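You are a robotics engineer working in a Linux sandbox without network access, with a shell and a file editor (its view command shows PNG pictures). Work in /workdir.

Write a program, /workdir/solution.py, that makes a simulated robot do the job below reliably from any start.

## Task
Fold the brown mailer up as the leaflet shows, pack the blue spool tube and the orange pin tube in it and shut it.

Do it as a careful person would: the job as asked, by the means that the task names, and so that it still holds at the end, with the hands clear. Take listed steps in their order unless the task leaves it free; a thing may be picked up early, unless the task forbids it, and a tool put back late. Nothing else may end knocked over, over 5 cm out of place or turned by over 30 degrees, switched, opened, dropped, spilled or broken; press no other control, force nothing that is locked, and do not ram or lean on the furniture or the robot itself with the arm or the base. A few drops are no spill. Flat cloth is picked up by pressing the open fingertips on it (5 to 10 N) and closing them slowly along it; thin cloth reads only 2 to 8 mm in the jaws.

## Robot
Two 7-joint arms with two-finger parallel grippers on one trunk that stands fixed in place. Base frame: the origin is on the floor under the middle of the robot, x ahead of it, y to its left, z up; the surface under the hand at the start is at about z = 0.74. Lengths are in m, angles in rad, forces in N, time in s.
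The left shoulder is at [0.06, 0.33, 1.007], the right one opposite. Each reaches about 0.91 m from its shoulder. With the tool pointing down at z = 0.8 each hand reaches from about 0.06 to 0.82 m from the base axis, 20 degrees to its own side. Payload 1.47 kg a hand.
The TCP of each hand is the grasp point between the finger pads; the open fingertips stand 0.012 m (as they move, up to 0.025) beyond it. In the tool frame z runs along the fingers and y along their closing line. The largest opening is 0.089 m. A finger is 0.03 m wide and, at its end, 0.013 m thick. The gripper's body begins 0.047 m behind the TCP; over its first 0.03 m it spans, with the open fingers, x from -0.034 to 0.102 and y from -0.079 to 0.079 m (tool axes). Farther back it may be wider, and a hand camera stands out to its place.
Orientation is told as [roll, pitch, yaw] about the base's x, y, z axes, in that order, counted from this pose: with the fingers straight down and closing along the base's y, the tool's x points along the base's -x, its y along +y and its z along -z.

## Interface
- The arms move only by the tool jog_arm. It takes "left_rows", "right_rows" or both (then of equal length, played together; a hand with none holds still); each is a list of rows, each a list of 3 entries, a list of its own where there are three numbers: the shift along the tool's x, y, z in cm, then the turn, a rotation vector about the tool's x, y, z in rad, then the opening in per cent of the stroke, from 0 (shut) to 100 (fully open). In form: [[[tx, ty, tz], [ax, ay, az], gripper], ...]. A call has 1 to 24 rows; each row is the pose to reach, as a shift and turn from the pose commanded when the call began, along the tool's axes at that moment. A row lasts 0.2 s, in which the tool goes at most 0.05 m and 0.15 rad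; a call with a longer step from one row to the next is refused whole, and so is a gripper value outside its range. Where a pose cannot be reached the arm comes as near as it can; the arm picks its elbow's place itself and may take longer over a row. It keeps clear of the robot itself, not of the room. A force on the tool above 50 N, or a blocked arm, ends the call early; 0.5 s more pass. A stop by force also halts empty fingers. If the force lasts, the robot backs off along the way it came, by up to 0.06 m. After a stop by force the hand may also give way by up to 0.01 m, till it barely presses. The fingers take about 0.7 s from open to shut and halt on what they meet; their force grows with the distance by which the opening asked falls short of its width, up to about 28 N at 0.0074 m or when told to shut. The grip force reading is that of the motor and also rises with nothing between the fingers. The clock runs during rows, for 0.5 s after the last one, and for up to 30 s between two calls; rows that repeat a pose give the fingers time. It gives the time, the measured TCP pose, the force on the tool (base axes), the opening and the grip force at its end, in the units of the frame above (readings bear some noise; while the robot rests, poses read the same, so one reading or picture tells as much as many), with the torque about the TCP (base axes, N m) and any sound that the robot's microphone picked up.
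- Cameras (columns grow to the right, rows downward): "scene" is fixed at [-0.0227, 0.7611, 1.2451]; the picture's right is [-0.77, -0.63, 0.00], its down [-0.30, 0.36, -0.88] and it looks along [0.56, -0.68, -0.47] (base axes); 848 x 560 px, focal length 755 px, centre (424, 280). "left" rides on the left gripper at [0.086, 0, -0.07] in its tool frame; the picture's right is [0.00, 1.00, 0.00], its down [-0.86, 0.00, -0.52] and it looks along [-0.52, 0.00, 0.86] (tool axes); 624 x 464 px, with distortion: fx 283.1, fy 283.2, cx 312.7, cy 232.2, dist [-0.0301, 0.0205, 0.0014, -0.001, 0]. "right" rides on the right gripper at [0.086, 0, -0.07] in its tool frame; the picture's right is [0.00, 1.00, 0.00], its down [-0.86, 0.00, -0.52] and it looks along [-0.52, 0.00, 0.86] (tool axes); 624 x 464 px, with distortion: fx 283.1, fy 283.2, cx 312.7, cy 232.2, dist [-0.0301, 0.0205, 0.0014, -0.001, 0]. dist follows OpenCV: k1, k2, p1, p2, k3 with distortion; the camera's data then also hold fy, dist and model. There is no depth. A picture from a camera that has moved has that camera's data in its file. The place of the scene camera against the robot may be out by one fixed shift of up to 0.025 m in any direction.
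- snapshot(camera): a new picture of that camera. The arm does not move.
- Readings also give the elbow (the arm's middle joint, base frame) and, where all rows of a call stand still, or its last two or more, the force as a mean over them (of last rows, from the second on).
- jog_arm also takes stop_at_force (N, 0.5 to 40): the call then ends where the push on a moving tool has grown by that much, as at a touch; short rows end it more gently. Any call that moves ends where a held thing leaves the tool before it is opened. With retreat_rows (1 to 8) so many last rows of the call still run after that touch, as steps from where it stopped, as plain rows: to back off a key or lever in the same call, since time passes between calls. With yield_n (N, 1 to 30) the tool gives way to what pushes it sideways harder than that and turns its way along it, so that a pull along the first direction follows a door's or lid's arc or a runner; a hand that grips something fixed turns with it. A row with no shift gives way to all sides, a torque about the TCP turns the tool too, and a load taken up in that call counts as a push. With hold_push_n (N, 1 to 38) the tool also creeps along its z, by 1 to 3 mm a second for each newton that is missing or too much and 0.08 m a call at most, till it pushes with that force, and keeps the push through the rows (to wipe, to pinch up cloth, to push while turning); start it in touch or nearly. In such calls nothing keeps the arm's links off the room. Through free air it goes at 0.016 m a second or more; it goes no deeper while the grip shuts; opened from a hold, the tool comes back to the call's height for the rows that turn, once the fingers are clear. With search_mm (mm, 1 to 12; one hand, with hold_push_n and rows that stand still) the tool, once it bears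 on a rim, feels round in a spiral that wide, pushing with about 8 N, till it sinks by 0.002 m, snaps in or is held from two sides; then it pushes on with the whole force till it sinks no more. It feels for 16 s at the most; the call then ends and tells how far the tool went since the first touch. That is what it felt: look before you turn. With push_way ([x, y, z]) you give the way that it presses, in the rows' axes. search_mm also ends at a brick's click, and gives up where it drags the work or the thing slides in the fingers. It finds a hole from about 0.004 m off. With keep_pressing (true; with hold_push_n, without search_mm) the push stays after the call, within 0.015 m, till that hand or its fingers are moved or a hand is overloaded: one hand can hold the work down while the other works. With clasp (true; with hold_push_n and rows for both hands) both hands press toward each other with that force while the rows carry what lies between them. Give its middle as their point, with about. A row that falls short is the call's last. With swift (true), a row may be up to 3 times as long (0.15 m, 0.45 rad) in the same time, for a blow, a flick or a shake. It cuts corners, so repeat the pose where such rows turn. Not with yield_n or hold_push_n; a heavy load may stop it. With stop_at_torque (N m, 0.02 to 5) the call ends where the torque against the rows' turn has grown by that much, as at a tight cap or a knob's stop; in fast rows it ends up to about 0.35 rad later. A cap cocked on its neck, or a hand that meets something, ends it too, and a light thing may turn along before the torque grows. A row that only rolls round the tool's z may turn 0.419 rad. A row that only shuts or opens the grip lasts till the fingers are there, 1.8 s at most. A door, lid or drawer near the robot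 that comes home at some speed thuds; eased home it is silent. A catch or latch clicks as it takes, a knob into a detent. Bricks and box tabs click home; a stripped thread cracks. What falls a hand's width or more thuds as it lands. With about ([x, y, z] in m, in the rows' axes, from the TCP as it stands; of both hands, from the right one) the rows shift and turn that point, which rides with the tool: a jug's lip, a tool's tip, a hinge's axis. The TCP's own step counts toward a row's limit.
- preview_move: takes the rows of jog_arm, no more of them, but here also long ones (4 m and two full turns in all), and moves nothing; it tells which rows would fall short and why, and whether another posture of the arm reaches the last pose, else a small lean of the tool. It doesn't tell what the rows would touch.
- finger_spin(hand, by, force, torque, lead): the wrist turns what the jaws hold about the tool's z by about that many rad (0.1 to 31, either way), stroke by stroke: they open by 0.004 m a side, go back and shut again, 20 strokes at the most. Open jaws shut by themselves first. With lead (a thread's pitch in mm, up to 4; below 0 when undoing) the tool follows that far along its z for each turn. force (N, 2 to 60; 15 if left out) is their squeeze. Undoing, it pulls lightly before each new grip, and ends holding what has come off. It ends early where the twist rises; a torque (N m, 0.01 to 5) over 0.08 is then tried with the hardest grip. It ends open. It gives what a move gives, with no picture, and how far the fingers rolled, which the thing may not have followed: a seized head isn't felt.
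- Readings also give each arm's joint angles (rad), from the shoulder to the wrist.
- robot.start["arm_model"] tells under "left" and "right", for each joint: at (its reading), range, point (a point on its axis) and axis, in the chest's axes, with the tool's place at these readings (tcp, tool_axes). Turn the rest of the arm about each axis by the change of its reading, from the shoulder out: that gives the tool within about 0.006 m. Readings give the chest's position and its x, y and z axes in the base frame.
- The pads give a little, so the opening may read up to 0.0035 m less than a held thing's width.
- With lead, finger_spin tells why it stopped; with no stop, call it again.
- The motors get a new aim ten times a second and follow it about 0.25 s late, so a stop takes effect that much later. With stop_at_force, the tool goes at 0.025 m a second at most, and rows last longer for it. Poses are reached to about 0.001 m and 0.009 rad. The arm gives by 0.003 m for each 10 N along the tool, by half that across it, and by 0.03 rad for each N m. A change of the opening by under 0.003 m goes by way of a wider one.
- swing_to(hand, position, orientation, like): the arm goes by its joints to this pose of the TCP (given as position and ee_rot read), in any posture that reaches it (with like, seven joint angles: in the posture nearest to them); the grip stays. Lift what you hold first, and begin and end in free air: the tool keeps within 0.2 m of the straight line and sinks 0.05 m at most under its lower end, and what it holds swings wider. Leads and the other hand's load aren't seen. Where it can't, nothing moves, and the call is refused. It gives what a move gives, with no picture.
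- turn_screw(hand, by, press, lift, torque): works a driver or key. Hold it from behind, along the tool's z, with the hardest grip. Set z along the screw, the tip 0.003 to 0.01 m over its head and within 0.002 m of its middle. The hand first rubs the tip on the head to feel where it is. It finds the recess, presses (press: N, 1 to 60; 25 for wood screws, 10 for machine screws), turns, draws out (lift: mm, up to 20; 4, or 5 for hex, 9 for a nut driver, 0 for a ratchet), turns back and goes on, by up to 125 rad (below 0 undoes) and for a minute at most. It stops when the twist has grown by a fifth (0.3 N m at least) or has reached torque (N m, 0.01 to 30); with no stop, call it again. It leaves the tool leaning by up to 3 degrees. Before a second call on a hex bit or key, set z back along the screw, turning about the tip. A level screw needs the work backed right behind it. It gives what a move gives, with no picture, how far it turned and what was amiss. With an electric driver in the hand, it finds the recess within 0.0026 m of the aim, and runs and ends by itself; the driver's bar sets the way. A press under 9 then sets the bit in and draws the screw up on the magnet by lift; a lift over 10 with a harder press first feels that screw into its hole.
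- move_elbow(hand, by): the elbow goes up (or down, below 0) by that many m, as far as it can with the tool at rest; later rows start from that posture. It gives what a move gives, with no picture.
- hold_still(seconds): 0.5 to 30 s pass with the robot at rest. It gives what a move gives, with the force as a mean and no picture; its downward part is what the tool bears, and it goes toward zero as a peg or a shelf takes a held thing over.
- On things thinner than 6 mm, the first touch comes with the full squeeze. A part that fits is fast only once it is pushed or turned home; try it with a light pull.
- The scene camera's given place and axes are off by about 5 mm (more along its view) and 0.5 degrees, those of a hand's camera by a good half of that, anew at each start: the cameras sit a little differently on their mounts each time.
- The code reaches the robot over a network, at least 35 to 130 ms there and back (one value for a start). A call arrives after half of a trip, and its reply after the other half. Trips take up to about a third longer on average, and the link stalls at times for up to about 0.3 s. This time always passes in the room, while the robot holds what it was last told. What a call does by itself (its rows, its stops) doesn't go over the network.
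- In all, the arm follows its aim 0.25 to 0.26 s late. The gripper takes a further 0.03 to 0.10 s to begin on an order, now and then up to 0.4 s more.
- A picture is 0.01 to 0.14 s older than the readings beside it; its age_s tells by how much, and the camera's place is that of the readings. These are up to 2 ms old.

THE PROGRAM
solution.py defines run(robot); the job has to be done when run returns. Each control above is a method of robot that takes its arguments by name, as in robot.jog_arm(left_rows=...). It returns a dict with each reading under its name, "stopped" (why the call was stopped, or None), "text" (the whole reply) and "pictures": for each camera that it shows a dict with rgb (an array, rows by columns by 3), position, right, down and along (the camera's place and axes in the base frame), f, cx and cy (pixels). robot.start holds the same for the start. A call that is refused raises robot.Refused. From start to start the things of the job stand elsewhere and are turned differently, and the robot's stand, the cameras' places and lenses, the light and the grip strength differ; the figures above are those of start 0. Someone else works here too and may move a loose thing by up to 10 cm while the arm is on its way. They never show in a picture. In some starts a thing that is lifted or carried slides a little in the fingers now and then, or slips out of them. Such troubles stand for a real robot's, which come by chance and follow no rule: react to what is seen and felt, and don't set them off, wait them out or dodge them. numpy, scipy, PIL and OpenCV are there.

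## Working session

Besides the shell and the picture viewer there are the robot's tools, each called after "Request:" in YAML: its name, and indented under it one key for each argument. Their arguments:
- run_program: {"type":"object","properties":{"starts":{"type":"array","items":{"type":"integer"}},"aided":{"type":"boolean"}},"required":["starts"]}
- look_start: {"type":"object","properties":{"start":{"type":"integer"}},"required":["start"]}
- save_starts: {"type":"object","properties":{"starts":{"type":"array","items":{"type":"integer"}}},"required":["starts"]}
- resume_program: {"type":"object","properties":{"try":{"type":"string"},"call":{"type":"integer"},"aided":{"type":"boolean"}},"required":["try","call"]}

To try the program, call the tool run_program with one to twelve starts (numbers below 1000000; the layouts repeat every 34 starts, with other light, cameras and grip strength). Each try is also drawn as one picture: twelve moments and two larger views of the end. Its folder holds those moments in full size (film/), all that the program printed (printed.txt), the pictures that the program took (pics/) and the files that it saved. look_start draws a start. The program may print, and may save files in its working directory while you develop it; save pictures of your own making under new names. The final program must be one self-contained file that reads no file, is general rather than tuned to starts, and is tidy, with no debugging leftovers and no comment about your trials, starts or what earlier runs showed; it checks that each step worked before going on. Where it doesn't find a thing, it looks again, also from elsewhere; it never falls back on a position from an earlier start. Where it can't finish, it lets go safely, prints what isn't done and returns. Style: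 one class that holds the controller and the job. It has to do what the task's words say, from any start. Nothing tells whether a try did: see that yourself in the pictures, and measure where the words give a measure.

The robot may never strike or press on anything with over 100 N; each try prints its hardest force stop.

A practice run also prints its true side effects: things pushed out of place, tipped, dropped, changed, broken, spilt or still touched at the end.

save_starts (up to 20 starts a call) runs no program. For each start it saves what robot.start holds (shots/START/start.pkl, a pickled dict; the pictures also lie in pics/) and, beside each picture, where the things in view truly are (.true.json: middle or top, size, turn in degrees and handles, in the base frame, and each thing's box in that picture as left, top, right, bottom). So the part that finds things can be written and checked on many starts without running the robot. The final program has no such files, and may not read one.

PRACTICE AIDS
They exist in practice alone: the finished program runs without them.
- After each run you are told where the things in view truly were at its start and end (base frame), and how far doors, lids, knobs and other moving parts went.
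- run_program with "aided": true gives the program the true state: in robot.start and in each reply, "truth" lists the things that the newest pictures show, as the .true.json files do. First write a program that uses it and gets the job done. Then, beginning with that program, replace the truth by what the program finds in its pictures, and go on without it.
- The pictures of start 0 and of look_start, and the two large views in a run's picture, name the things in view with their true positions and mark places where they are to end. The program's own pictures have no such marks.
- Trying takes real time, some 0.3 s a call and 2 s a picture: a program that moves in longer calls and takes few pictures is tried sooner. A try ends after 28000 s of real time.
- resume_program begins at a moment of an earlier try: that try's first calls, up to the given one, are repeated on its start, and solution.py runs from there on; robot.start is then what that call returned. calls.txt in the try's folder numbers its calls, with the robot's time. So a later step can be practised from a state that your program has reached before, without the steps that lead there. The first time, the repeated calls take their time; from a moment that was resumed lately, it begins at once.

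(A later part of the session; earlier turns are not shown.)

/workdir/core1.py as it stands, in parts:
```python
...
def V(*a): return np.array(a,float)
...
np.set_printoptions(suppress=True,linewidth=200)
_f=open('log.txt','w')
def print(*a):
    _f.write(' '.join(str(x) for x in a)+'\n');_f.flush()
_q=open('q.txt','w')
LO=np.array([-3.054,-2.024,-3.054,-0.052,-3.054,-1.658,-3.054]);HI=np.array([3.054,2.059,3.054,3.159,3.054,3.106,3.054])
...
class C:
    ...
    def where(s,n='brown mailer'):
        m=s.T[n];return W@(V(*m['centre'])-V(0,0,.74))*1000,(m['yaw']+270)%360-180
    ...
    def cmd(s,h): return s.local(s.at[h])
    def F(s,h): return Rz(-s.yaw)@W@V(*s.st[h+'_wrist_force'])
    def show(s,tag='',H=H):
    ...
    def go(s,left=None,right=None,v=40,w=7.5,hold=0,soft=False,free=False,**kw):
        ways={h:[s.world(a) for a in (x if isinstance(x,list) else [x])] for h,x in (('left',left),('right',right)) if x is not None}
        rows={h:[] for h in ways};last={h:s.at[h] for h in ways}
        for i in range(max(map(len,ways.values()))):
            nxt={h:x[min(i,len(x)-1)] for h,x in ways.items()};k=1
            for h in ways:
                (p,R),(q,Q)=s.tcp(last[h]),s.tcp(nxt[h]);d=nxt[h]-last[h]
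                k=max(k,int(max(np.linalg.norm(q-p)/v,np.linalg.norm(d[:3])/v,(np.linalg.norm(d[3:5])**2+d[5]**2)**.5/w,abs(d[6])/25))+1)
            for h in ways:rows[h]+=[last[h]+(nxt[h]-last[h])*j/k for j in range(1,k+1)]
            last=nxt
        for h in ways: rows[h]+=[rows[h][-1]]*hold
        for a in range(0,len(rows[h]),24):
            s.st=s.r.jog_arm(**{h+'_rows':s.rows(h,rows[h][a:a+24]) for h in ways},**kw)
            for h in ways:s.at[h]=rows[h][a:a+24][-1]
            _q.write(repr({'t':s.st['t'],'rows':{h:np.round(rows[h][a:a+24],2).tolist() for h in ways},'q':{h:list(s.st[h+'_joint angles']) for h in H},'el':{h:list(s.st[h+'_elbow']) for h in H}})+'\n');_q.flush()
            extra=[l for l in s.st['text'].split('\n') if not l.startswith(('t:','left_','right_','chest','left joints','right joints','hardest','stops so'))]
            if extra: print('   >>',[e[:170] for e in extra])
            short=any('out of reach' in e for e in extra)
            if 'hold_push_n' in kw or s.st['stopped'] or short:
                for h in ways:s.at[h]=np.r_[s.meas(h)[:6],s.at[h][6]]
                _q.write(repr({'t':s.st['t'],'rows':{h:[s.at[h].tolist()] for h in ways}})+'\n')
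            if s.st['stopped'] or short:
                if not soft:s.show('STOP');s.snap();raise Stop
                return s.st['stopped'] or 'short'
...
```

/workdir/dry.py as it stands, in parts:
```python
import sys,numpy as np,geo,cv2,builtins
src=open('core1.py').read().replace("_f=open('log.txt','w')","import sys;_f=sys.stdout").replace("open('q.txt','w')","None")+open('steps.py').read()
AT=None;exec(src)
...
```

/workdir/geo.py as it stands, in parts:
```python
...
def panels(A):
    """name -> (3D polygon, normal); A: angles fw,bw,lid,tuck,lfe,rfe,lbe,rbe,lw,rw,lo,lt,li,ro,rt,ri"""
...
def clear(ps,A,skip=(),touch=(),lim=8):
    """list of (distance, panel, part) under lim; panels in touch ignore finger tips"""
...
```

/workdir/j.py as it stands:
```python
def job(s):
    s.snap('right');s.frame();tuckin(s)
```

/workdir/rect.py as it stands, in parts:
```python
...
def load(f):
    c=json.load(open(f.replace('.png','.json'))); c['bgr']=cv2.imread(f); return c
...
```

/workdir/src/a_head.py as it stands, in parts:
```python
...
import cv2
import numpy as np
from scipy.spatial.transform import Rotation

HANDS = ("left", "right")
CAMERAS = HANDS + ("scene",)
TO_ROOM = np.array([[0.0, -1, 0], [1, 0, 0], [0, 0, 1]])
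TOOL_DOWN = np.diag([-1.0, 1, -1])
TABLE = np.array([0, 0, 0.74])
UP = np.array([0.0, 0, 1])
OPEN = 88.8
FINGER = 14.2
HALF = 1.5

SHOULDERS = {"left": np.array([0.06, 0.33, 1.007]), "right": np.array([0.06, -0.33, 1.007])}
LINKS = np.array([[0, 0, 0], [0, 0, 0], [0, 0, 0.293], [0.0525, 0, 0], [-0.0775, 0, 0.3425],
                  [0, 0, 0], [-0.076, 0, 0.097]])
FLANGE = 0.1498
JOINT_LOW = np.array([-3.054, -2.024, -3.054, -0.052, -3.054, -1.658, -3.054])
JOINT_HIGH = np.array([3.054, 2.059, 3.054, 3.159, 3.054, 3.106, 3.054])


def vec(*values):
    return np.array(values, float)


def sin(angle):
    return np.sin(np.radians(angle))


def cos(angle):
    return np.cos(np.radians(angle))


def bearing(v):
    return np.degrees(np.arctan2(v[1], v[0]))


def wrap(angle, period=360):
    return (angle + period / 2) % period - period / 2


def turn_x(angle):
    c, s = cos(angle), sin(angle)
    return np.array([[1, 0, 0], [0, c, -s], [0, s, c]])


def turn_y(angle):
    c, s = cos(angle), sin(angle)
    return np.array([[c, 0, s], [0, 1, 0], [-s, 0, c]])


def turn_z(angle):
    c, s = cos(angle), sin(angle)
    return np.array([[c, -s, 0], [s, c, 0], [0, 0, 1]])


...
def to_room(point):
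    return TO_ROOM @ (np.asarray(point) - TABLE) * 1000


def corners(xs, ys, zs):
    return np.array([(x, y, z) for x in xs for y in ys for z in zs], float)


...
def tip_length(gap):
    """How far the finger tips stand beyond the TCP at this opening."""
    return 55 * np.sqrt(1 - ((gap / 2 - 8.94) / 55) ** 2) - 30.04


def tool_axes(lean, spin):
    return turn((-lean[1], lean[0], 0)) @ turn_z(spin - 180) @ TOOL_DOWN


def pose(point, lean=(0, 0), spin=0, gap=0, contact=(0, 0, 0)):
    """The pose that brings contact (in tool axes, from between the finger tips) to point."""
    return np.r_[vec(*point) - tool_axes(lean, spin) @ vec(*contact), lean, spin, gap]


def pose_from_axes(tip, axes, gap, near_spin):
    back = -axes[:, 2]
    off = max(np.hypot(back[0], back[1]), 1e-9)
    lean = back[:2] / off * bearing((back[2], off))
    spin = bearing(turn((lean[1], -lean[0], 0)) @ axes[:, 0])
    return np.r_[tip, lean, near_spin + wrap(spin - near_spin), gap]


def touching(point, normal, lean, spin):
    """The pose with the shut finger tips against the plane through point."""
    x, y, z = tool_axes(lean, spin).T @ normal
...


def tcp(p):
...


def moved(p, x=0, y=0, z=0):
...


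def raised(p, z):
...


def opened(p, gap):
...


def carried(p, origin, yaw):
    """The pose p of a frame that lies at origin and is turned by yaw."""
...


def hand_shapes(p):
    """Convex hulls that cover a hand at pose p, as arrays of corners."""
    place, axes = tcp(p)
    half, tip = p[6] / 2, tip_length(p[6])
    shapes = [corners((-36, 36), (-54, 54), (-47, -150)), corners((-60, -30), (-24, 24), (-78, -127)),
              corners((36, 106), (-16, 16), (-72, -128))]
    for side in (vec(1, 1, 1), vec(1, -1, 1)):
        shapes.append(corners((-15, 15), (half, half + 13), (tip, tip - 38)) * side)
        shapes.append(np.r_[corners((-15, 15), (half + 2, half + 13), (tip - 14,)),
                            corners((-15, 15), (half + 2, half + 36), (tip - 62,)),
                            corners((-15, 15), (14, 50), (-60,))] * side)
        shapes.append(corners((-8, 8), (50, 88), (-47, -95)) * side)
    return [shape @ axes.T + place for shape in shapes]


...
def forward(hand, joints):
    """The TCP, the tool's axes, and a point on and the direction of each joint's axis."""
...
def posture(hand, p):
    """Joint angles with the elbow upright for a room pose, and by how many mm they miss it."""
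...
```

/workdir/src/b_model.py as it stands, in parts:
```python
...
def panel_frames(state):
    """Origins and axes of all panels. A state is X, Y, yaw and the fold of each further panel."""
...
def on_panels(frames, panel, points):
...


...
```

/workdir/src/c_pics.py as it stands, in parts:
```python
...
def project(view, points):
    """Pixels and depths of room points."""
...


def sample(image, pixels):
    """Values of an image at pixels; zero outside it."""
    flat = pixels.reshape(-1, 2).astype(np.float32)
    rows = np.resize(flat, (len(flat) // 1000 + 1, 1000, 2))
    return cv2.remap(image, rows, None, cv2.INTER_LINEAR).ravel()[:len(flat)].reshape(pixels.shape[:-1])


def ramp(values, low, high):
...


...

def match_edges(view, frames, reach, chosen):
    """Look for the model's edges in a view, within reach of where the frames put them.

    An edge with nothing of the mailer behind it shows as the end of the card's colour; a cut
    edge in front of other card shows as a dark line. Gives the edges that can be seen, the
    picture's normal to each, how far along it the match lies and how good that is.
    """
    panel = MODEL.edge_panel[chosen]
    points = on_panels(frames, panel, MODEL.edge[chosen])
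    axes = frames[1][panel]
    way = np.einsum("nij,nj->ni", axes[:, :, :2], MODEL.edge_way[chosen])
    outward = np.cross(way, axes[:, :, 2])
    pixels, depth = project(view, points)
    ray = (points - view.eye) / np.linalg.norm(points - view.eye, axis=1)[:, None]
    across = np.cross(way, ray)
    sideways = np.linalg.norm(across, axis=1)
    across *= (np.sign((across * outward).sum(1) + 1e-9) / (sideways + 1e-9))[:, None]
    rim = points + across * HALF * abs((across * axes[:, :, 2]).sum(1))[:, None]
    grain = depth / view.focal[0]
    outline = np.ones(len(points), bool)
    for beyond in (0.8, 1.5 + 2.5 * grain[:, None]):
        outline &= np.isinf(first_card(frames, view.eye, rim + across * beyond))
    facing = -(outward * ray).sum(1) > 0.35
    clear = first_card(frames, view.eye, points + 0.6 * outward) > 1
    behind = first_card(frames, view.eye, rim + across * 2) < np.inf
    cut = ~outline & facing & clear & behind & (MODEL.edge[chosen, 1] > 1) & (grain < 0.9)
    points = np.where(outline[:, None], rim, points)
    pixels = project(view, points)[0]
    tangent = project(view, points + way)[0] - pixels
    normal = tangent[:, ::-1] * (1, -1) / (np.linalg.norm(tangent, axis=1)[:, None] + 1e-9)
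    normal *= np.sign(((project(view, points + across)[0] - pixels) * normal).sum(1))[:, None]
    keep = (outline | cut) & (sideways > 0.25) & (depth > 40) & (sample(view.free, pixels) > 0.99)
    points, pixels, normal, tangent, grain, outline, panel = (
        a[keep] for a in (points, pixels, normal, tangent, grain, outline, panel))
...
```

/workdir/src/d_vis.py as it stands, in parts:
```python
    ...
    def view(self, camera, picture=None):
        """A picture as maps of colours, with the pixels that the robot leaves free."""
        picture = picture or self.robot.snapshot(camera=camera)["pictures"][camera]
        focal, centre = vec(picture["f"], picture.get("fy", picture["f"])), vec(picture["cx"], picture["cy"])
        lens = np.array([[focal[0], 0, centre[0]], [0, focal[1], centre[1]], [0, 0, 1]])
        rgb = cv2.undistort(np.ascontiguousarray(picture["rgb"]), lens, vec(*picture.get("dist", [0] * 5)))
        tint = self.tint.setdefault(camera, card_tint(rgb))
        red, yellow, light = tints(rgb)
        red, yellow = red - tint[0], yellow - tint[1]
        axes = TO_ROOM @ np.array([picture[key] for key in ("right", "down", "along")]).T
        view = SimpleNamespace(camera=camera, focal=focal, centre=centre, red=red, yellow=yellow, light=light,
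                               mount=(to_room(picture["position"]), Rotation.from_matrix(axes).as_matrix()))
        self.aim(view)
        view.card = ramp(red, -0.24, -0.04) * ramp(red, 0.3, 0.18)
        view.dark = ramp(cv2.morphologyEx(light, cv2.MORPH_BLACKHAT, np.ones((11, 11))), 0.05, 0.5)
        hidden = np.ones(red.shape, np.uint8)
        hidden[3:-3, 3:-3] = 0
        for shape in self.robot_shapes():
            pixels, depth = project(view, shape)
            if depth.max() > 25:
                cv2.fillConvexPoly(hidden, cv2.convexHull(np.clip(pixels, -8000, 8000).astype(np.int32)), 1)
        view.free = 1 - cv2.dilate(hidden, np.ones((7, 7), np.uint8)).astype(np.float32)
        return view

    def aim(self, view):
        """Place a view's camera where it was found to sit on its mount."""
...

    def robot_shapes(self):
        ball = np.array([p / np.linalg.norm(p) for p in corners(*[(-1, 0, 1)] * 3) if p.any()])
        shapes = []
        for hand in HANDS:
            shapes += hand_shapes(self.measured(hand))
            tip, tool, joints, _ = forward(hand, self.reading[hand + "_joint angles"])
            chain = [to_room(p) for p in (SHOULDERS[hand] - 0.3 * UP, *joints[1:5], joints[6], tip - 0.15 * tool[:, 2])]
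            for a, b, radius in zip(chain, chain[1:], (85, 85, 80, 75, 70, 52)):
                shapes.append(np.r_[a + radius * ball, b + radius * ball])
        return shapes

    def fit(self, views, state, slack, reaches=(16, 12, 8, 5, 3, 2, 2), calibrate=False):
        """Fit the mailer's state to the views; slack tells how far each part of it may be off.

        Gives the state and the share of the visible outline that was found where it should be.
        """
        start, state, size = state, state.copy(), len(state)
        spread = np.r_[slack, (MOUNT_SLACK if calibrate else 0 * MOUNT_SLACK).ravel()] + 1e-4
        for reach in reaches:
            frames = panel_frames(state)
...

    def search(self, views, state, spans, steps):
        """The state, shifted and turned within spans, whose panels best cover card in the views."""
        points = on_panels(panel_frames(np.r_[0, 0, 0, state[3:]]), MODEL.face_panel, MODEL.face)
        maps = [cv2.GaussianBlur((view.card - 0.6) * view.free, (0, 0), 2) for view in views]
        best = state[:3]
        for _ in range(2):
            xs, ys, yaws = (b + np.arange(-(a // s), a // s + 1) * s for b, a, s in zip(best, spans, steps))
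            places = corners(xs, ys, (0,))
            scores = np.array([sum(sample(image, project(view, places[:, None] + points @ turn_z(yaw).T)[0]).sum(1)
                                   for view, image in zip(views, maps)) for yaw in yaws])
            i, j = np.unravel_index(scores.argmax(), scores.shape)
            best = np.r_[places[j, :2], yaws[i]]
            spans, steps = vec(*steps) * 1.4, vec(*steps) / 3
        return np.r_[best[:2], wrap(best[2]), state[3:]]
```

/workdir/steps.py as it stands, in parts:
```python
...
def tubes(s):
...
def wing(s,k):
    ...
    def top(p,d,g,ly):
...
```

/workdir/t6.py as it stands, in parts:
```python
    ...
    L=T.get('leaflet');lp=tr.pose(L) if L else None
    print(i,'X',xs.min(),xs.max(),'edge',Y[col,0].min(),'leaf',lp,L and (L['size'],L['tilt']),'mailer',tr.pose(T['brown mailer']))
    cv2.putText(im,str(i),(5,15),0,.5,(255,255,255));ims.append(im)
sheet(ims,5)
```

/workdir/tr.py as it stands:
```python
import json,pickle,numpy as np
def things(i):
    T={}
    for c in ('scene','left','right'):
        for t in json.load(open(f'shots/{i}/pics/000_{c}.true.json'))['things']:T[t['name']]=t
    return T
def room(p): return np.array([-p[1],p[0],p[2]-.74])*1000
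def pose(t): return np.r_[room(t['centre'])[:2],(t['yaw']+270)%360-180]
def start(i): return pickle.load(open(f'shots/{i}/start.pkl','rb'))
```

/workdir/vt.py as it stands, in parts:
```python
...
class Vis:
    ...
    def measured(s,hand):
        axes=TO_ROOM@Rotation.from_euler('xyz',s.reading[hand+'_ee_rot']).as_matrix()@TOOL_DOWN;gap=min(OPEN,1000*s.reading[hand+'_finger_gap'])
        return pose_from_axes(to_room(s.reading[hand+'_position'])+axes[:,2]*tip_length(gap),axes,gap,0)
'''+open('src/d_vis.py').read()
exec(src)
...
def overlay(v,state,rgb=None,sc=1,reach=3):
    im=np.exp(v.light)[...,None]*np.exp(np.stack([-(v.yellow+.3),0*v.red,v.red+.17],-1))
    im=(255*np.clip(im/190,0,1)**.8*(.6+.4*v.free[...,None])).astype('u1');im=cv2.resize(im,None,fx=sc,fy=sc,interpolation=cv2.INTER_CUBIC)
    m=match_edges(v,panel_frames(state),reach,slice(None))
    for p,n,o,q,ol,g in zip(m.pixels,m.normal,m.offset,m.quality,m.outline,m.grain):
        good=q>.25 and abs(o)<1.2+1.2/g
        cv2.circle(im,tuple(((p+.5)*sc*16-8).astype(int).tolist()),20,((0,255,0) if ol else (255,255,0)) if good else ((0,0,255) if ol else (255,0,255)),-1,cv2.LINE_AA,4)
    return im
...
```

View /workdir/view/m.png

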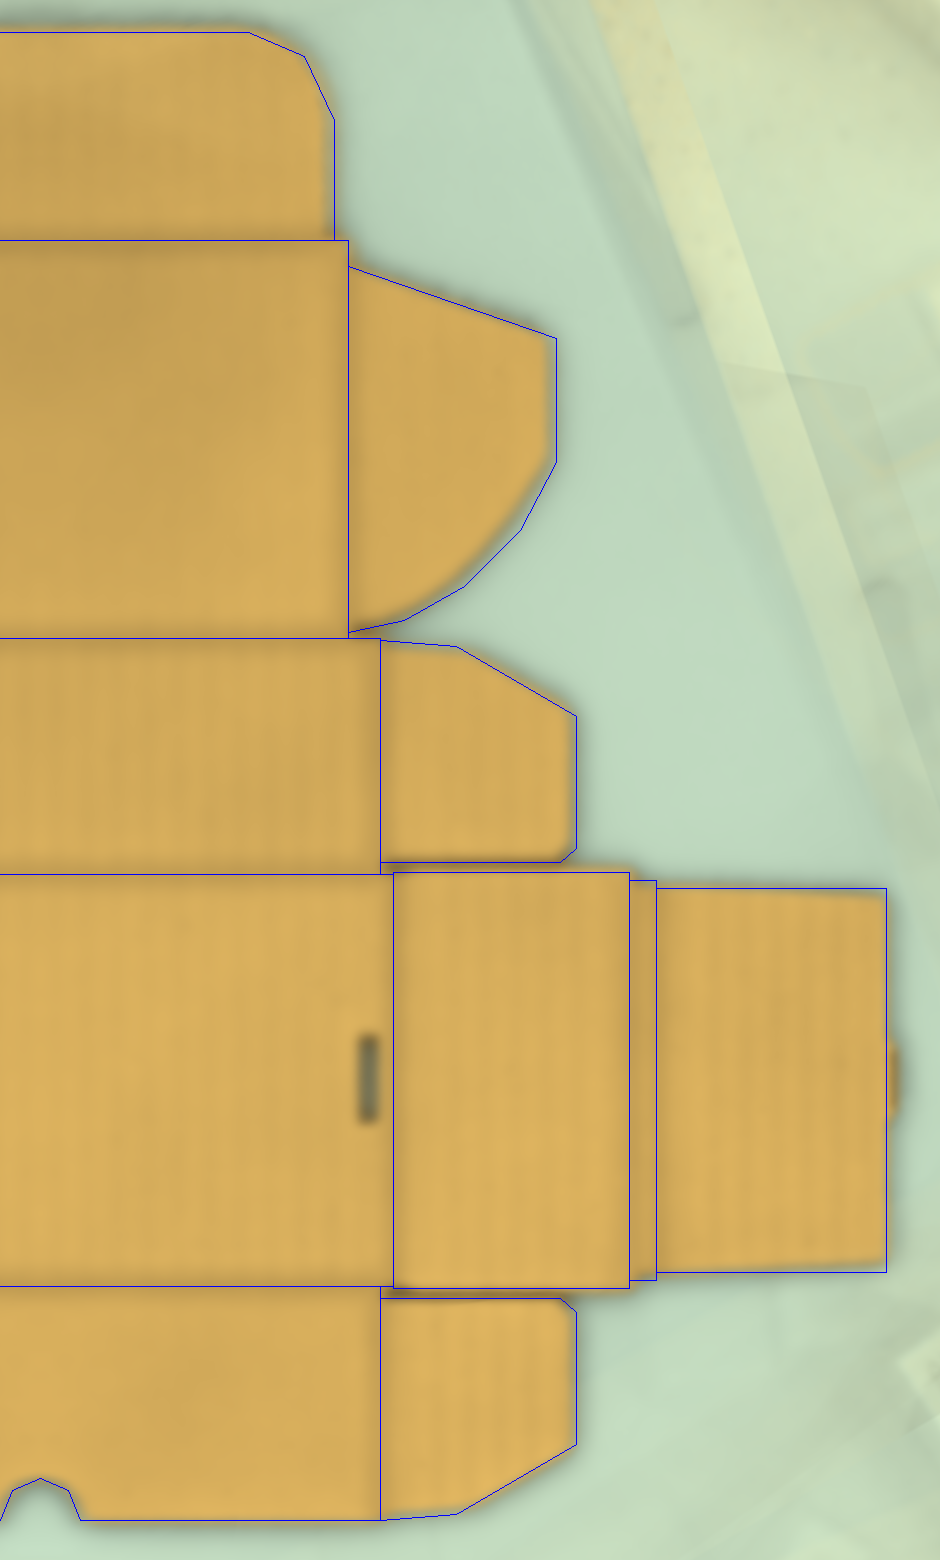

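```bash
cd /workdir && cat > t7.py <<'E'
from vt import *
import pickle
res=pickle.load(open('flatfit.pkl','rb'));o=[]
for i in range(34):
    s=tr.start(i);V=Vis(s);st,V.mounts=res[i]
    for c in CAMERAS:
        v=V.view(c,s['pictures'][c]);uv=project(v,on_panels(panel_frames(st),MODEL.face_panel,MODEL.face))[0];ok=sample(v.free,uv)>.99
        if ok.sum()<5:continue
        r,y=np.median(sample(v.red,uv[ok])),np.median(sample(v.yellow,uv[ok]))
        t=(abs(v.red-r+.29)<.08)&(abs(v.yellow-y+.2)<.12)
        o.append([r,y,np.median(v.red[t])-r,np.median(v.yellow[t])-y])
        if abs(r)>.025 or abs(y)>.03:print(i,c,np.array(V.tint[c]),np.array(o[-1]))
print(np.percentile(o,[0,5,50,95,100],axis=0).T)
print([(i,tr.things(i)['leaflet']) for i in range(34) if 'leaflet' in tr.things(i)][:3])
E
python t7.py
```

```text
[[-0.01 -0.01 -0.    0.    0.01]
 [-0.02 -0.01 -0.    0.    0.01]
 [-0.3  -0.29 -0.29 -0.28 -0.28]
 [-0.21 -0.2  -0.19 -0.18 -0.18]]
[(22, {'name': 'leaflet', 'centre': [0.782, 0.045, 0.873], 'size': [0.42, 0.193, 0.265], 'yaw': -101.0, 'tilt': 0, 'foot_top_z': [0.74, 1.005], 'box': [183, 256, 509, 441]})]
```

```bash
cd /workdir && sed -i 's/Y\[col,0\].min()/Y[col,0].min() if col.any() else None/; s/xs.min(),xs.max()/xs[[0,-1]] if len(xs) else None/; s/,.leaf.,lp,L and (L\[.size.\],L\[.tilt.\])//' t6.py && python t6.py | tr '\n' ';' | sed 's/  */ /g'
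```

```text
0 X [-715. 480.] edge 570.0 mailer [-126. 440. -12.];1 X [-570. 635.] edge 345.0 mailer [-58. 478. -30.];2 X [-315. 645.] edge 390.0 mailer [-21. 578. 40.];3 X [-590. 645.] edge 450.0 mailer [ 39. 614. -32.];4 X [-715. 485.] edge 345.0 mailer [-262. 564. -109.];5 X [-715. 490.] edge 340.0 mailer [-72. 593. 41.];6 X [-425. 545.] edge 450.0 mailer [-113. 608. 16.];7 X [-410. 640.] edge None mailer [ 56. 572. -25.];8 X [-595. 635.] edge 345.0 mailer [ 95. 561. 115.];9 X [-515. 685.] edge 420.0 mailer [ 84. 602. 37.];10 X [-665. 535.] edge 435.0 mailer [-181. 656. -113.];11 X [-520. 690.] edge 385.0 mailer [183. 570. -17.];12 X [-445. 635.] edge 350.0 mailer [ 25. 595. -45.];13 X [-615. 590.] edge 385.0 mailer [-41. 589. -54.];14 X [-565. 630.] edge 340.0 mailer [ 27. 492. 2.];15 X [-670. 535.] edge 300.0 mailer [-203. 458. -35.];16 X [-660. 535.] edge 345.0 mailer [ -1. 547. 55.];17 X [-670. 540.] edge 345.0 mailer [-142. 519. -14.];18 X [-500. 635.] edge 455.0 mailer [ 6. 524. 79.];19 X [-520. 685.] edge 340.0 mailer [-42. 553. -16.];20 X [-510. 690.] edge 440.0 mailer [105. 602. 31.];21 X [-495. 540.] edge None mailer [-148. 603. -31.];22 X [-620. 585.] edge 345.0 mailer [-183. 474. -29.];23 X [-635. 590.] edge 430.0 mailer [-20. 577. 57.];24 X [-520. 700.] edge 380.0 mailer [ 59. 544. -7.];25 X [-585. 590.] edge 345.0 mailer [ 14. 514. 9.];26 X [-580. 640.] edge 430.0 mailer [ -4. 616. -5.];27 X [-570. 625.] edge 345.0 mailer [ 39. 463. -9.];28 X [-585. 650.] edge 345.0 mailer [ 59. 528. 23.];29 X [-480. 500.] edge 445.0 mailer [-236. 626. -12.];30 X [-505. 645.] edge 385.0 mailer [ 4. 532. -50.];31 X [-540. 630.] edge 440.0 mailer [ 83. 619. -19.];32 X [-375. 635.] edge None mailer [ -7. 605. 55.];33 X [-775. 595.] edge 430.0 mailer [-14. 605. -6.];
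```

View /workdir/view/m.png

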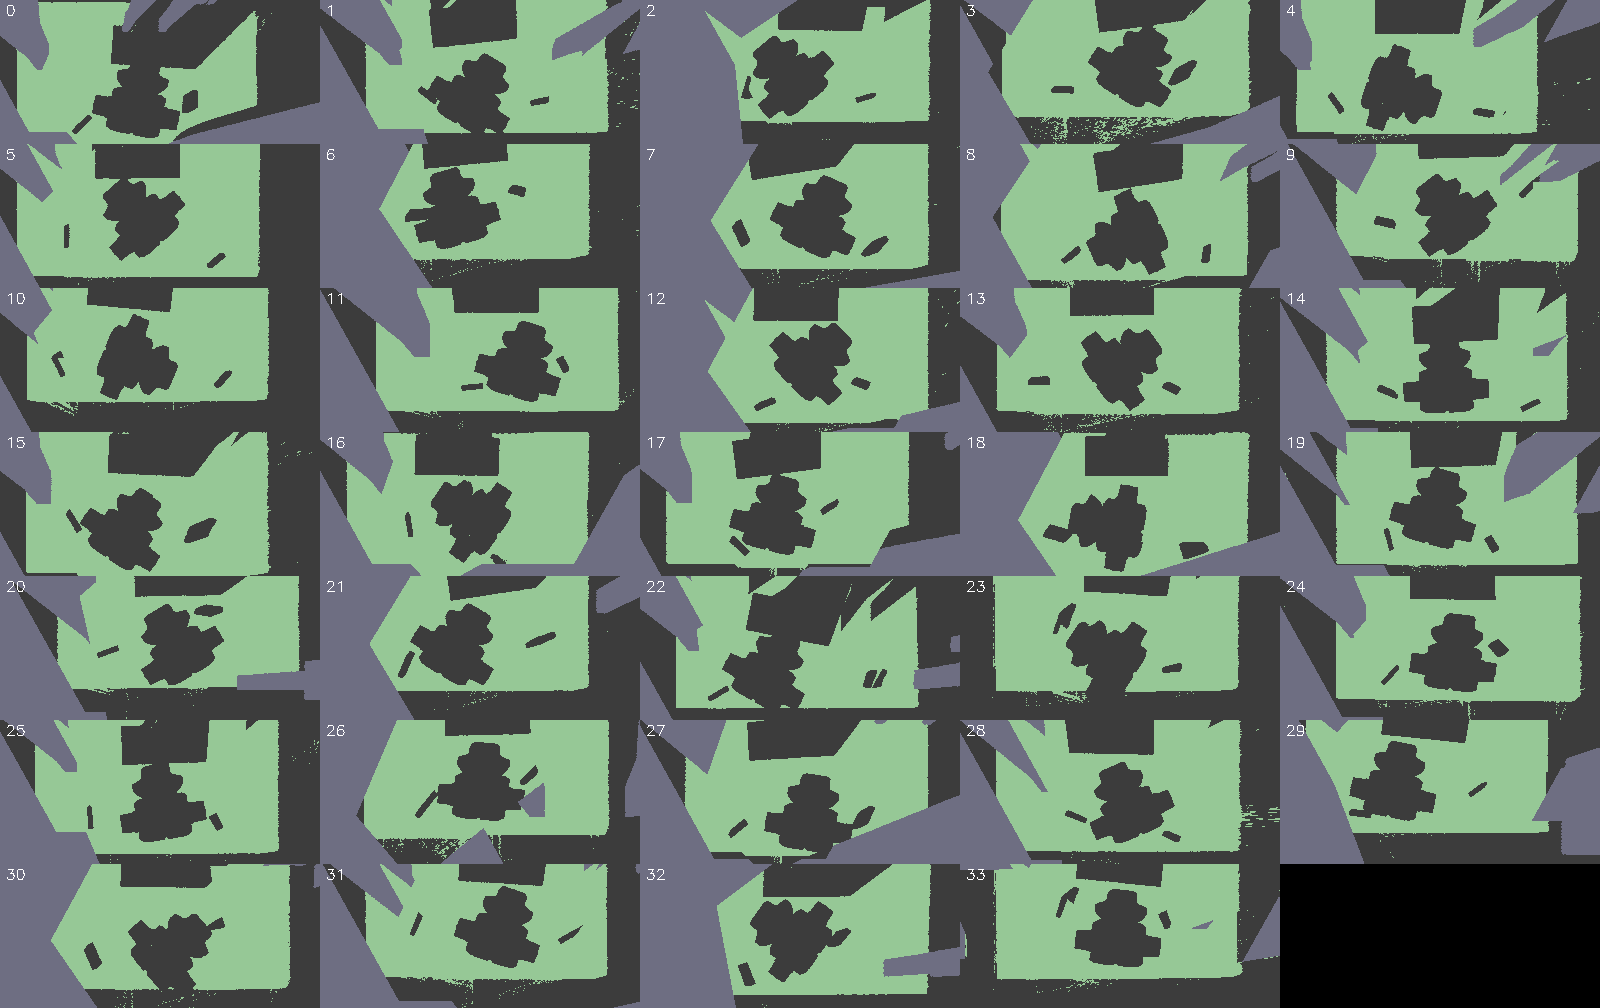

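```bash
cd /workdir
python - <<'E'
s=open('src/a_head.py').read()
s=s.replace("HALF = 1.5\n",'''HALF = 1.5
MOUNT_SLACK = np.array([[3, 3, 3, 0.3, 0.3, 0.3]] * 2 + [[12, 12, 12, 0.5, 0.5, 0.5]])
CELL = 5
GRID = np.stack(np.meshgrid(np.arange(-850, 850, CELL), np.arange(200, 1050, CELL), [0.0]), -1)[:, :, 0]

TUBE_WIDTH = 26
BLUE = SimpleNamespace(name="blue spool tube", length=110, hand="left", hue=-1, least=1.05)
ORANGE = SimpleNamespace(name="orange pin tube", length=82, hand="right", hue=1, least=0.45)
''')
s=s.replace('''def vec(*values):''','''class Setback(Exception):
    """A step went wrong and may be tried again."""


class Unfinished(Exception):
    """The job cannot go on."""


def vec(*values):''',1)
s=s.replace('''def hand_shapes(p):''','''def mirrored(p):
    return vec(-p[0], p[1], p[2], -p[3], p[4], 180 - p[5], p[6])


def shoulder(hand):
    return to_room(SHOULDERS[hand])[:2]


def reaching_lean(hand, point):
    """Upright where the arm reaches so, else leaning toward its shoulder."""
    way = shoulder(hand) - point[:2]
    distance = np.linalg.norm(way)
    return way / distance * np.clip((distance - 680) / 4.2, 0, 35)


def hand_shapes(p):''')
open('src/a_head.py','w').write(s)
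s=open('src/c_pics.py').read()
s=s.replace('''def sample(image''','''def shadow(view, shape):
    """The outline in a view of the part of a convex shape that lies before the camera, or None."""
    depth = (shape - view.eye) @ view.axes[:, 2] - 12
    front, behind = shape[depth > 0], shape[depth <= 0]
    if not len(front):
        return None
    share = depth[depth > 0, None] / (depth[depth > 0, None] - depth[depth <= 0])
    cuts = front[:, None] + share[..., None] * (behind - front[:, None])
    return cv2.convexHull(project(view, np.r_[front, cuts.reshape(-1, 3)])[0].astype(np.int32))


def sample(image''')
s+='''
def tube_corners(tube, place):
    """The corners of a tube that lies at X, Y, bearing of its axis and height of its underside."""
    box = corners(vec(-0.5, 0.5) * tube.length, vec(-0.5, 0.5) * TUBE_WIDTH, (0, TUBE_WIDTH))
    return box @ turn_z(place[2]).T + place[[0, 1, 3]]


def tube_blobs(view, tube):
    """Patches of a tube's colour in a view: their size against its own, place and outline."""
    mask = (tube.hue * (view.red + view.yellow) > tube.least) & (view.light > 3) & (view.free > 0)
    mask = cv2.morphologyEx(mask.astype(np.uint8), cv2.MORPH_CLOSE, np.ones((5, 5), np.uint8))
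    mask = cv2.morphologyEx(mask, cv2.MORPH_OPEN, np.ones((2, 2), np.uint8), anchor=(0, 0))
    blobs = []
    for contour in cv2.findContours(mask, cv2.RETR_EXTERNAL, cv2.CHAIN_APPROX_SIMPLE)[0]:
        hull = cv2.convexHull(contour)[:, 0].astype(np.float32) - 1
        ray = view.axes @ np.r_[(vec(*cv2.minAreaRect(hull)[0]) - view.centre) / view.focal, 1]
        depth = (TUBE_WIDTH / 2 - view.eye[2]) / min(ray[2], -1e-3)
        size = cv2.contourArea(hull) * (depth / view.focal[0]) ** 2 / (tube.length * TUBE_WIDTH)
        if 0.15 < size < 3.5 and cv2.contourArea(hull) > 60:
            blobs.append(SimpleNamespace(view=view, hull=hull, size=size, place=(view.eye + depth * ray)[:2]))
    return blobs


def fit_tube(tube, blobs, height):
    """The place of a tube from how far its patches extend in each direction, and the misfit."""
    angles = np.arange(0, 360, 15)
    ways = np.c_[cos(angles), sin(angles)]
    seen = []
    for blob in blobs:
        extents = blob.hull @ ways.T
        whole = sample(blob.view.free, blob.hull[extents.argmax(0)] + 4 * ways) > 0.99
        seen.append((blob.view, extents.max(0), whole))

    def misfit(place):
        errors = []
        for view, extents, whole in seen:
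            pixels, depth = project(view, tube_corners(tube, np.r_[place, height]))
            grain = depth.mean() / view.focal[0]
            error = (pixels @ ways.T).max(0) - 0.5 - 1 / grain - extents
            errors.append(np.where(whole, error, np.minimum(error, 0)) / (1 + 0.5 / grain))
        return np.concatenate(errors)

    middle = np.mean([blob.place for blob in blobs], 0)
    best = min((least_squares(misfit, np.r_[middle, yaw], loss="soft_l1", max_nfev=25) for yaw in range(0, 180, 45)),
               key=lambda result: result.cost)
    return np.r_[best.x, height], np.median(abs(best.fun))


# The table, as maps over GRID

def footprint(*outlines):
    cells = np.zeros(GRID.shape[:2], np.uint8)
    for outline in outlines:
        points = np.round((outline[:, :2] - GRID[0, 0, :2]) / CELL).astype(np.int32)
        cv2.fillConvexPoly(cells, cv2.convexHull(points), 1)
    return cells


def mailer_footprint(state):
    origins, axes = panel_frames(state)
    return footprint(*(origin + np.array(panel[3]) @ frame[:, :2].T
                       for origin, frame, panel in zip(origins, axes, MODEL.panels.values())))


def grown(cells, x, y):
    return cv2.dilate(cells, np.ones((2 * round(y / CELL) + 1, 2 * round(x / CELL) + 1), np.uint8))


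def table_cells(views):
    """The cells in which a view shows the table's top."""
    cells = np.zeros(GRID.shape[:2], np.uint8)
    for view in views:
        colour = (abs(view.red + 0.29) < 0.06) & (abs(view.yellow + 0.19) < 0.08)
        colour = cv2.medianBlur(colour.astype(np.uint8), 5) * view.free
        cells |= sample(colour, project(view, GRID)[0]) > 0.5
    return cells

'''
open('src/c_pics.py','w').write(s)
s=open('src/a_head.py').read().replace("import numpy as np\n","import numpy as np\nfrom scipy.optimize import least_squares\n");open('src/a_head.py','w').write(s)
s=open('src/d_vis.py').read()
s=s.replace('''            pixels, depth = project(view, shape)
            if depth.max() > 25:
                cv2.fillConvexPoly(hidden, cv2.convexHull(np.clip(pixels, -8000, 8000).astype(np.int32)), 1)
''','''            outline = shadow(view, shape)
            if outline is not None:
                cv2.fillConvexPoly(hidden, outline, 1)
''')
open('src/d_vis.py','w').write(s)
E
sed -i '/^MOUNT_SLACK/d' vt.py
cat > t8.py <<'E'
from vt import *
import pickle
res=pickle.load(open('flatfit.pkl','rb'));E=[]
for i in range(34):
    s=tr.start(i);V=Vis(s);st,V.mounts=res[i];T=tr.things(i)
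    vs=[V.view(c,s['pictures'][c]) for c in CAMERAS];o=f'{i} free {np.array([v.free.mean() for v in vs])}'
    for tube in (BLUE,ORANGE):
        t=tr.pose(T[tube.name]);t[2]-=90;bl=[b for v in vs for b in tube_blobs(v,tube)]
        good=[b for b in bl if np.linalg.norm(b.place-t[:2])<45];t0=time.time()
        p,e=fit_tube(tube,good,0);t[2]+=90
        o+=f" | {''.join(b.view.camera[0] for b in good)} {np.r_[p[:2]-t[:2],wrap(p[2]-t[2]+90,180)].round(1)} {e:.1f} "+' '.join(f'X{b.view.camera[0]}{b.size:.1f}{b.place.round()}' for b in bl if not any(b is g for g in good))
    print(' '.join(o.split()))
print(time.time()-t0)
E
python t8.py
```

```text
0 free [0.77 0.75 0.66] | ls [ -0.2 -2.9 -90. ] 0.6 | rs [ 0.4 -0.7 -89.6] 1.3
1 free [0.74 0.78 0.79] | ls [-0.8 -0.9 89.7] 0.9 | rs [ 2.2 -1.4 -89.5] 1.3
2 free [0.75 0.71 0.84] | lrs [-0.7 0.7 89.5] 1.4 | rs [ 2.7 1.2 89.1] 1.5
3 free [0.72 0.72 0.59] | ls [ 1. 3.4 -89.8] 1.1 Xr0.2[-227. 540.] | rs [ 4.2 2.4 -89.3] 1.2
4 free [0.75 0.8 0.72] | ls [ 1.5 -0.6 -89.8] 0.7 | rs [ 5.3 -1.4 -88.6] 1.1
5 free [0.78 0.76 0.8 ] | ls [ 4.4 -2.5 89.2] 0.9 | rs [ 8.9 -1.9 -88.2] 1.4
6 free [0.73 0.75 0.88] | ls [ -1.1 2.5 -89.8] 1.1 | lrs [ 0.4 0.4 87.4] 1.1
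7 free [0.74 0.74 0.71] | ls [-0.4 7.5 89.9] 1.1 | rs [ 1.9 3.3 -89.9] 1.8
8 free [0.75 0.76 0.62] | ls [ 2.9 1.4 89.9] 1.6 | rs [ 5.2 1.3 87.3] 1.1
9 free [0.76 0.74 0.75] | ls [ 1.5 1. 89.1] 1.0 | lrs [ 3.5 0.4 -88. ] 1.1
10 free [0.77 0.77 0.9 ] | ls [ 3.2 2.2 89.2] 0.5 | rs [ 7.8 0. -89.3] 1.2
11 free [0.77 0.78 0.88] | ls [ 3.5 -3.5 -89.8] 0.8 Xr0.3[ 11. 504.] | lrs [ 5.6 -2.4 86.2] 1.4
12 free [0.75 0.73 0.73] | lrs [ 0.7 1.8 88.5] 0.9 | lrs [ 4.1 -0.2 -88.7] 1.1
13 free [0.74 0.79 0.85] | ls [ 2.3 -3.9 -89.4] 0.9 | lrs [ 5.9 -3.1 -84.7] 1.1
14 free [0.76 0.78 0.77] | ls [ 1.4 -1.7 -89.9] 1.0 | rs [ 3.2 -2.2 89.8] 1.5
15 free [0.75 0.76 0.79] | lrs [ -0.6 6.2 -88.3] 1.6 | rs [ 1.6 5.3 89.6] 1.4
16 free [0.78 0.75 0.6 ] | ls [ 0.8 1.7 89.6] 1.1 | lrs [ 3. -0.8 -89. ] 0.8
17 free [0.75 0.77 0.69] | ls [ 0. 0.5 86.9] 1.0 | lrs [ 3.5 -1.3 -86.1] 1.4
18 free [0.77 0.73 0.64] | ls [-0.8 0.7 90. ] 1.0 | s [ 1.9 -0.6 -66.4] 0.8
19 free [0.76 0.75 0.74] | lrs [ 1.9 -1.3 -89.8] 1.0 | rs [ 4.1 -1.3 88.6] 1.1
20 free [0.75 0.72 0.85] | lrs [ 5.3 1.8 -89.9] 0.9 | rs [ 8.1 5. -86.2] 0.7
21 free [0.72 0.74 0.87] | lrs [ 1.9 3.8 -89.8] 1.1 | lrs [ 8.6 2. -86.6] 0.7
22 free [0.74 0.75 0.71] | ls [-0.3 1.9 89.8] 0.8 | rs [-1.6 1.4 84.4] 1.3
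23 free [0.77 0.77 0.82] | rs [ 2.4 0.2 88.4] 0.5 Xl0.2[-897. 478.] | rs [ 1.8 -3.7 -88. ] 1.6
24 free [0.78 0.76 0.9 ] | ls [ 1.3 -1.3 89.3] 0.9 | ls [ 5.7 -0.3 87.7] 1.2
25 free [0.75 0.75 0.74] | ls [-2.6 -0.5 89.7] 1.7 | rs [ 1.8 2.7 88.6] 1.1
26 free [0.74 0.75 0.53] | ls [ 3.9 -0.3 89.3] 1.6 | ls [ 1.3 -2.8 -85.6] 3.4
27 free [0.77 0.75 0.7 ] | ls [ -3.3 -0.3 -89.7] 0.7 | rs [-0. -2.3 89.4] 1.2
28 free [0.77 0.77 0.81] | ls [ 0.3 0.3 -89. ] 0.8 Xr0.2[-265. 535.] Xr0.2[-175. 498.] | rs [ 2.8 -0. -88.7] 1.0
29 free [0.74 0.76 0.81] | lrs [-1.6 -0.2 87.6] 1.0 | lrs [ 3.1 1. -88.9] 0.8
30 free [0.76 0.75 0.83] | ls [ 3.2 2.1 89.6] 0.9 | ls [ 9.5 1.9 -84.2] 1.0
31 free [0.75 0.75 0.84] | rs [ -2.8 3.6 -89.9] 1.1 Xl0.2[-330. 645.] | rs [ -3.1 4.4 -80.5] 2.2
32 free [0.72 0.73 0.81] | ls [ 6.4 5.6 -89.6] 1.0 | lrs [ 8. 6.3 -89. ] 1.3
33 free [0.77 0.77 0.76] | rs [ 0.6 3.4 -89.8] 0.5 Xl0.5[-939. 476.] | rs [ 4.3 2.5 87.6] 1.3
0.07742857933044434
```

```bash
cd /workdir && python - <<'E'
s=open('src/c_pics.py').read()
s=s.replace("    mask = cv2.morphologyEx(mask, cv2.MORPH_OPEN, np.ones((2, 2), np.uint8), anchor=(0, 0))\n","").replace(".astype(np.float32) - 1",".astype(np.float32)")
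s=s[:s.index("def table_cells")]+'''def cells_showing(views, red, yellow):
    """The cells in which a view shows these tints, counted from the card's."""
    cells = np.zeros(GRID.shape[:2], np.uint8)
    for view in views:
        colour = (abs(view.red - red) < 0.06) & (abs(view.yellow - yellow) < 0.08)
        colour = cv2.medianBlur(colour.astype(np.uint8), 5) * view.free
        cells |= sample(colour, project(view, GRID)[0]) > 0.5
    return cv2.morphologyEx(cells, cv2.MORPH_OPEN, np.ones((5, 5), np.uint8))

'''
open('src/c_pics.py','w').write(s)
s=open('src/a_head.py').read()
s=s.replace('''TUBE_WIDTH = 26
''','''TABLE_TINT = (-0.29, -0.19)

TUBE_WIDTH = 26
''').replace("[:, :, 0]\n\nTABLE_TINT","[:, :, 0]\nTABLE_TINT")
open('src/a_head.py','w').write(s)
s=open('src/d_vis.py').read()
a=s.index("    def fit(");b=s.index("    def search(")
s=s[:a]+'''    def fit(self, views, state, slack, calibrate=False):
        """Fit the mailer's state to the views; slack tells how far each part of it may be off.

        Gives the state and, for each edge point in view, its panel, whether it is part of the
        outline and whether it was found. With calibrate the cameras' mounts are fitted too.
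        """
        size = len(state)
        start = np.r_[state, self.mounts.ravel()]
        known = block_diag(np.diag(slack ** -2.0), self.mounts_known + (0 if calibrate else 1e8) * np.eye(self.mounts.size))
        values = start.copy()
        for reach in (16, 12, 8, 5, 3, 2, 2):
            frames = panel_frames(values[:size])
            matches = [match_edges(view, frames, reach) for view in views]
            rows = np.concatenate([edge_slopes(view, frames, match) for view, match in zip(views, matches)])
            offset, quality, grain, panel, outline = (np.concatenate([getattr(match, key) for match in matches])
                                                      for key in ("offset", "quality", "grain", "panel", "outline"))
            weight = 0.2 * ramp(quality, 0.15, 0.5) / (0.5 + (0.6 / grain) ** 2)
            step = np.zeros(len(values))
            for _ in range(5):
                misfit = (offset - rows @ step) / (0.4 + 0.25 * reach / grain)
                weighted = rows.T * (weight / (1 + misfit ** 2) ** 2)
                normal = weighted @ rows + known
                step = np.linalg.solve(normal, weighted @ offset - known @ (values - start))
            values += step
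            self.mounts = values[size:].reshape(self.mounts.shape).copy()
            for view in views:
                self.aim(view)
        if calibrate:
            self.mounts_known = np.linalg.inv(np.linalg.inv(normal)[size:, size:])
        found = (quality > 0.25) & (abs(offset) < 1.2 + 1.2 / grain)
        return SimpleNamespace(state=values[:size], panel=panel, found=found,
                               share=found[outline].sum() / (outline.sum() + 5))

'''+s[b:]+'''
    def track(self, views, guesses=({},), calibrate=False):
        """Update the mailer's state from views. The guesses say how its panels may have been folded."""
        last = self.state.copy()
        last[3:] *= abs(last[3:]) > 6
        for lost in (False, True):
            fits = []
            for guess in guesses:
                state, slack = last.copy(), np.r_[10, 10, 4, np.where(last[3:], 5, 1.5)]
                changed = [self.panel(name) for name in guess]
                for panel, angle in zip(changed, guess.values()):
                    state[panel + 2], slack[panel + 2] = angle, 20
                if lost:
                    state = self.search(views, state, (130, 130, 40), (26, 26, 13))
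                fits.append(self.fit(views, state, slack))
                telling = fits[-1].found[MODEL.carries[fits[-1].panel][:, changed].any(1)]
                if fits[-1].share > 0.75 and (not changed or telling.sum() > 0.7 * len(telling) + 2):
                    del fits[:-1]
                    break
            best = max(fits, key=lambda fit: (fit.found - 0.5).sum())
            if best.share > 0.6:
                self.state = (self.fit(views, best.state, slack, True) if calibrate else best).state
                return
        raise Setback("the mailer is not to be seen")

    def outlook(self, hand):
        """The room pose from which a hand's camera looks down on its side of the mailer."""
        p = pose((-165, 0, 140), (-20, 0), 0, self.aimed[hand][6])
        return carried(p if hand == "left" else mirrored(p), self.state[:2], self.state[2])

    def look(self, *hands, guesses=({},), calibrate=False):
        """Find the mailer from the outlooks of these hands, and from higher up if that fails."""
        for height in (0, 70):
            for hand in hands:
                self.swing(hand, raised(self.outlook(hand), height))
            views = [self.view(camera) for camera in (*hands, "scene")]
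            try:
                self.track(views, guesses, calibrate)
                return views
            except Setback as setback:
                trouble = str(setback)
        raise Unfinished(trouble)

    def tube_in(self, views, tube, height=0):
        """The place of a tube in the views, or None."""
        blobs = [blob for view in views for blob in tube_blobs(view, tube)
                 if self.sides[0] - 40 < blob.place[0] < self.sides[1] + 40 and self.edge - 60 < blob.place[1] < 1100]
        groups = [[b for b in blobs if np.linalg.norm(b.place - a.place) < 60] for a in blobs]
        if not groups:
            return None
        group = max(groups, key=lambda group: sum(min(blob.size, 1) for blob in group))
        largest = {blob.view.camera: blob for blob in sorted(group, key=lambda blob: blob.size)}
        place, misfit = fit_tube(tube, list(largest.values()), height)
        return place if misfit < 3 else None
'''
open('src/d_vis.py','w').write(s)
s=open('src/c_pics.py').read()
s=s.replace("reach, chosen)","reach)").replace("MODEL.edge_panel[chosen]","MODEL.edge_panel").replace("MODEL.edge[chosen]","MODEL.edge").replace("MODEL.edge_way[chosen]","MODEL.edge_way").replace("MODEL.edge[chosen, 1]","MODEL.edge[:, 1]")
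s=s.replace('''def tube_corners(''','''def edge_slopes(view, frames, match):
    """How far each matched edge moves in the picture with the mailer's state and the cameras' mounts."""
    local = (match.points - view.eye) @ view.axes
    pull = match.normal * view.focal / local[:, 2:]
    pull = np.c_[pull, -(pull * local[:, :2]).sum(1) / local[:, 2]]
    force = pull @ view.axes.T
    hinges = np.r_[[UP], frames[1][1:, :, 0]]
    torque = (np.cross(match.points[:, None] - frames[0], force[:, None]) * hinges).sum(2)
    mounts = np.zeros((len(pull), *MOUNT_SLACK.shape))
    mounts[:, CAMERAS.index(view.camera)] = np.c_[-pull, np.radians(np.cross(pull, local))]
    return np.c_[force[:, :2], np.radians(torque) * MODEL.carries[match.panel],
                 mounts.reshape(len(pull), MOUNT_SLACK.size)]


def tube_corners(''',1)
open('src/c_pics.py','w').write(s)
s=open('src/a_head.py').read().replace("from scipy.optimize","from scipy.linalg import block_diag\nfrom scipy.optimize");open('src/a_head.py','w').write(s)
E
sed -i 's/,reach,slice(None))/,reach)/' vt.py
cat > src/c2_ctl.py <<'E'

class MailerJob:
    """The controller and the job.

    Steps are written for the mailer's left side, with the left hand working and the right hand
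    helping. With side set to "right" they are mirrored and the hands change roles.
    """

    def __init__(self, robot):
        self.robot = robot
        self.reading = robot.start
        self.aimed = {}
        for hand, sign in zip(HANDS, (1, -1)):
            way = bearing(to_room(self.reading[hand + "_position"])[:2] - shoulder(hand))
            self.aimed[hand] = pose(UP, spin=way + sign * np.degrees(self.reading[hand + "_joint angles"][6]))
            self.aimed[hand] = self.measured(hand)
        self.tint = {}
        self.mounts = np.zeros(MOUNT_SLACK.shape)
        self.mounts_known = np.diag(MOUNT_SLACK.ravel() ** -2)
        self.state = np.zeros(len(MODEL.names) + 2)
        self.side = "left"
        self.holder = None
        self.tubes = {}
        self.edge = self.sides = self.clear = self.home = None

    # Moving

    @property
    def worker(self):
        return self.side

    @property
    def helper(self):
        return "right" if self.side == "left" else "left"

    def panel(self, name):
        return MODEL.names.index(name if name in MODEL.names else f"{self.side} {name}")

    def fold(self, name):
        return self.state[self.panel(name) + 2]

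    def in_room(self, p):
        return carried(p if self.side == "left" else mirrored(p), self.state[:2], self.state[2])

    def in_mailer(self, p):
        p = carried(moved(p, -self.state[0], -self.state[1]), (0, 0), -self.state[2])
        return p if self.side == "left" else mirrored(p)

    def gap(self, hand):
        return min(OPEN, 1000 * self.reading[hand + "_finger_gap"])

    def force(self, hand):
        return TO_ROOM @ self.reading[hand + "_wrist_force"]

    def measured(self, hand):
        axes = TO_ROOM @ Rotation.from_euler("xyz", self.reading[hand + "_ee_rot"]).as_matrix() @ TOOL_DOWN
        tip = to_room(self.reading[hand + "_position"]) + axes[:, 2] * tip_length(self.gap(hand))
        return pose_from_axes(tip, axes, self.gap(hand), self.aimed[hand][5])

    def resume(self):
        """After a stop the hands are aimed at where they stand."""
        for hand in HANDS:
            self.aimed[hand] = opened(self.measured(hand), self.aimed[hand][6])

    def jog(self, ways, speed=40, turn_rate=7.5, hold=0, **options):
        """Take hands together through their lists of room poses, by speed mm and turn_rate degrees a row."""
        rows = {hand: [self.aimed[hand]] for hand in ways}
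        for index in range(max(map(len, ways.values()))):
            legs = {hand: (rows[hand][-1], way[min(index, len(way) - 1)]) for hand, way in ways.items()}
            count = 1 + int(max(max(np.linalg.norm(tcp(b)[0] - tcp(a)[0]) / speed, np.linalg.norm((b - a)[:3]) / speed,
                                    np.linalg.norm((b - a)[3:6]) / turn_rate, abs(b[6] - a[6]) / 25)
                                for a, b in legs.values()))
            for hand, (a, b) in legs.items():
                rows[hand] += list(np.linspace(a, b, count + 1)[1:])
        rows = {hand: way[1:] + way[-1:] * hold for hand, way in rows.items()}
        for first in range(0, max(map(len, rows.values())), 24):
            orders = {}
            for hand, way in rows.items():
                place, axes = tcp(self.aimed[hand])
                orders[hand + "_rows"] = [[(axes.T @ (tcp(p)[0] - place) / 10).tolist(),
                                           Rotation.from_matrix(axes.T @ tcp(p)[1]).as_rotvec().tolist(),
                                           float(np.clip(100 * p[6] / OPEN, 0, 100))] for p in way[first:first + 24]]
            self.reading = self.robot.jog_arm(**orders, **options)
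            self.aimed.update({hand: way[first:first + 24][-1] for hand, way in rows.items()})
            if self.reading["stopped"] or "out of reach" in self.reading["text"]:
                self.resume()
                raise Setback(self.reading["stopped"] or "out of reach")

    def swing(self, hand, p):
        """Take a hand through free air to a room pose, with its elbow upright."""
        p = opened(p, self.aimed[hand][6])
        if abs(p - self.aimed[hand]).max() < 1.5:
            return
        place, axes = tcp(p)
        try:
            self.reading = self.robot.swing_to(
                hand=hand, position=(TO_ROOM.T @ place / 1000 + TABLE).tolist(), like=posture(hand, p)[0].tolist(),
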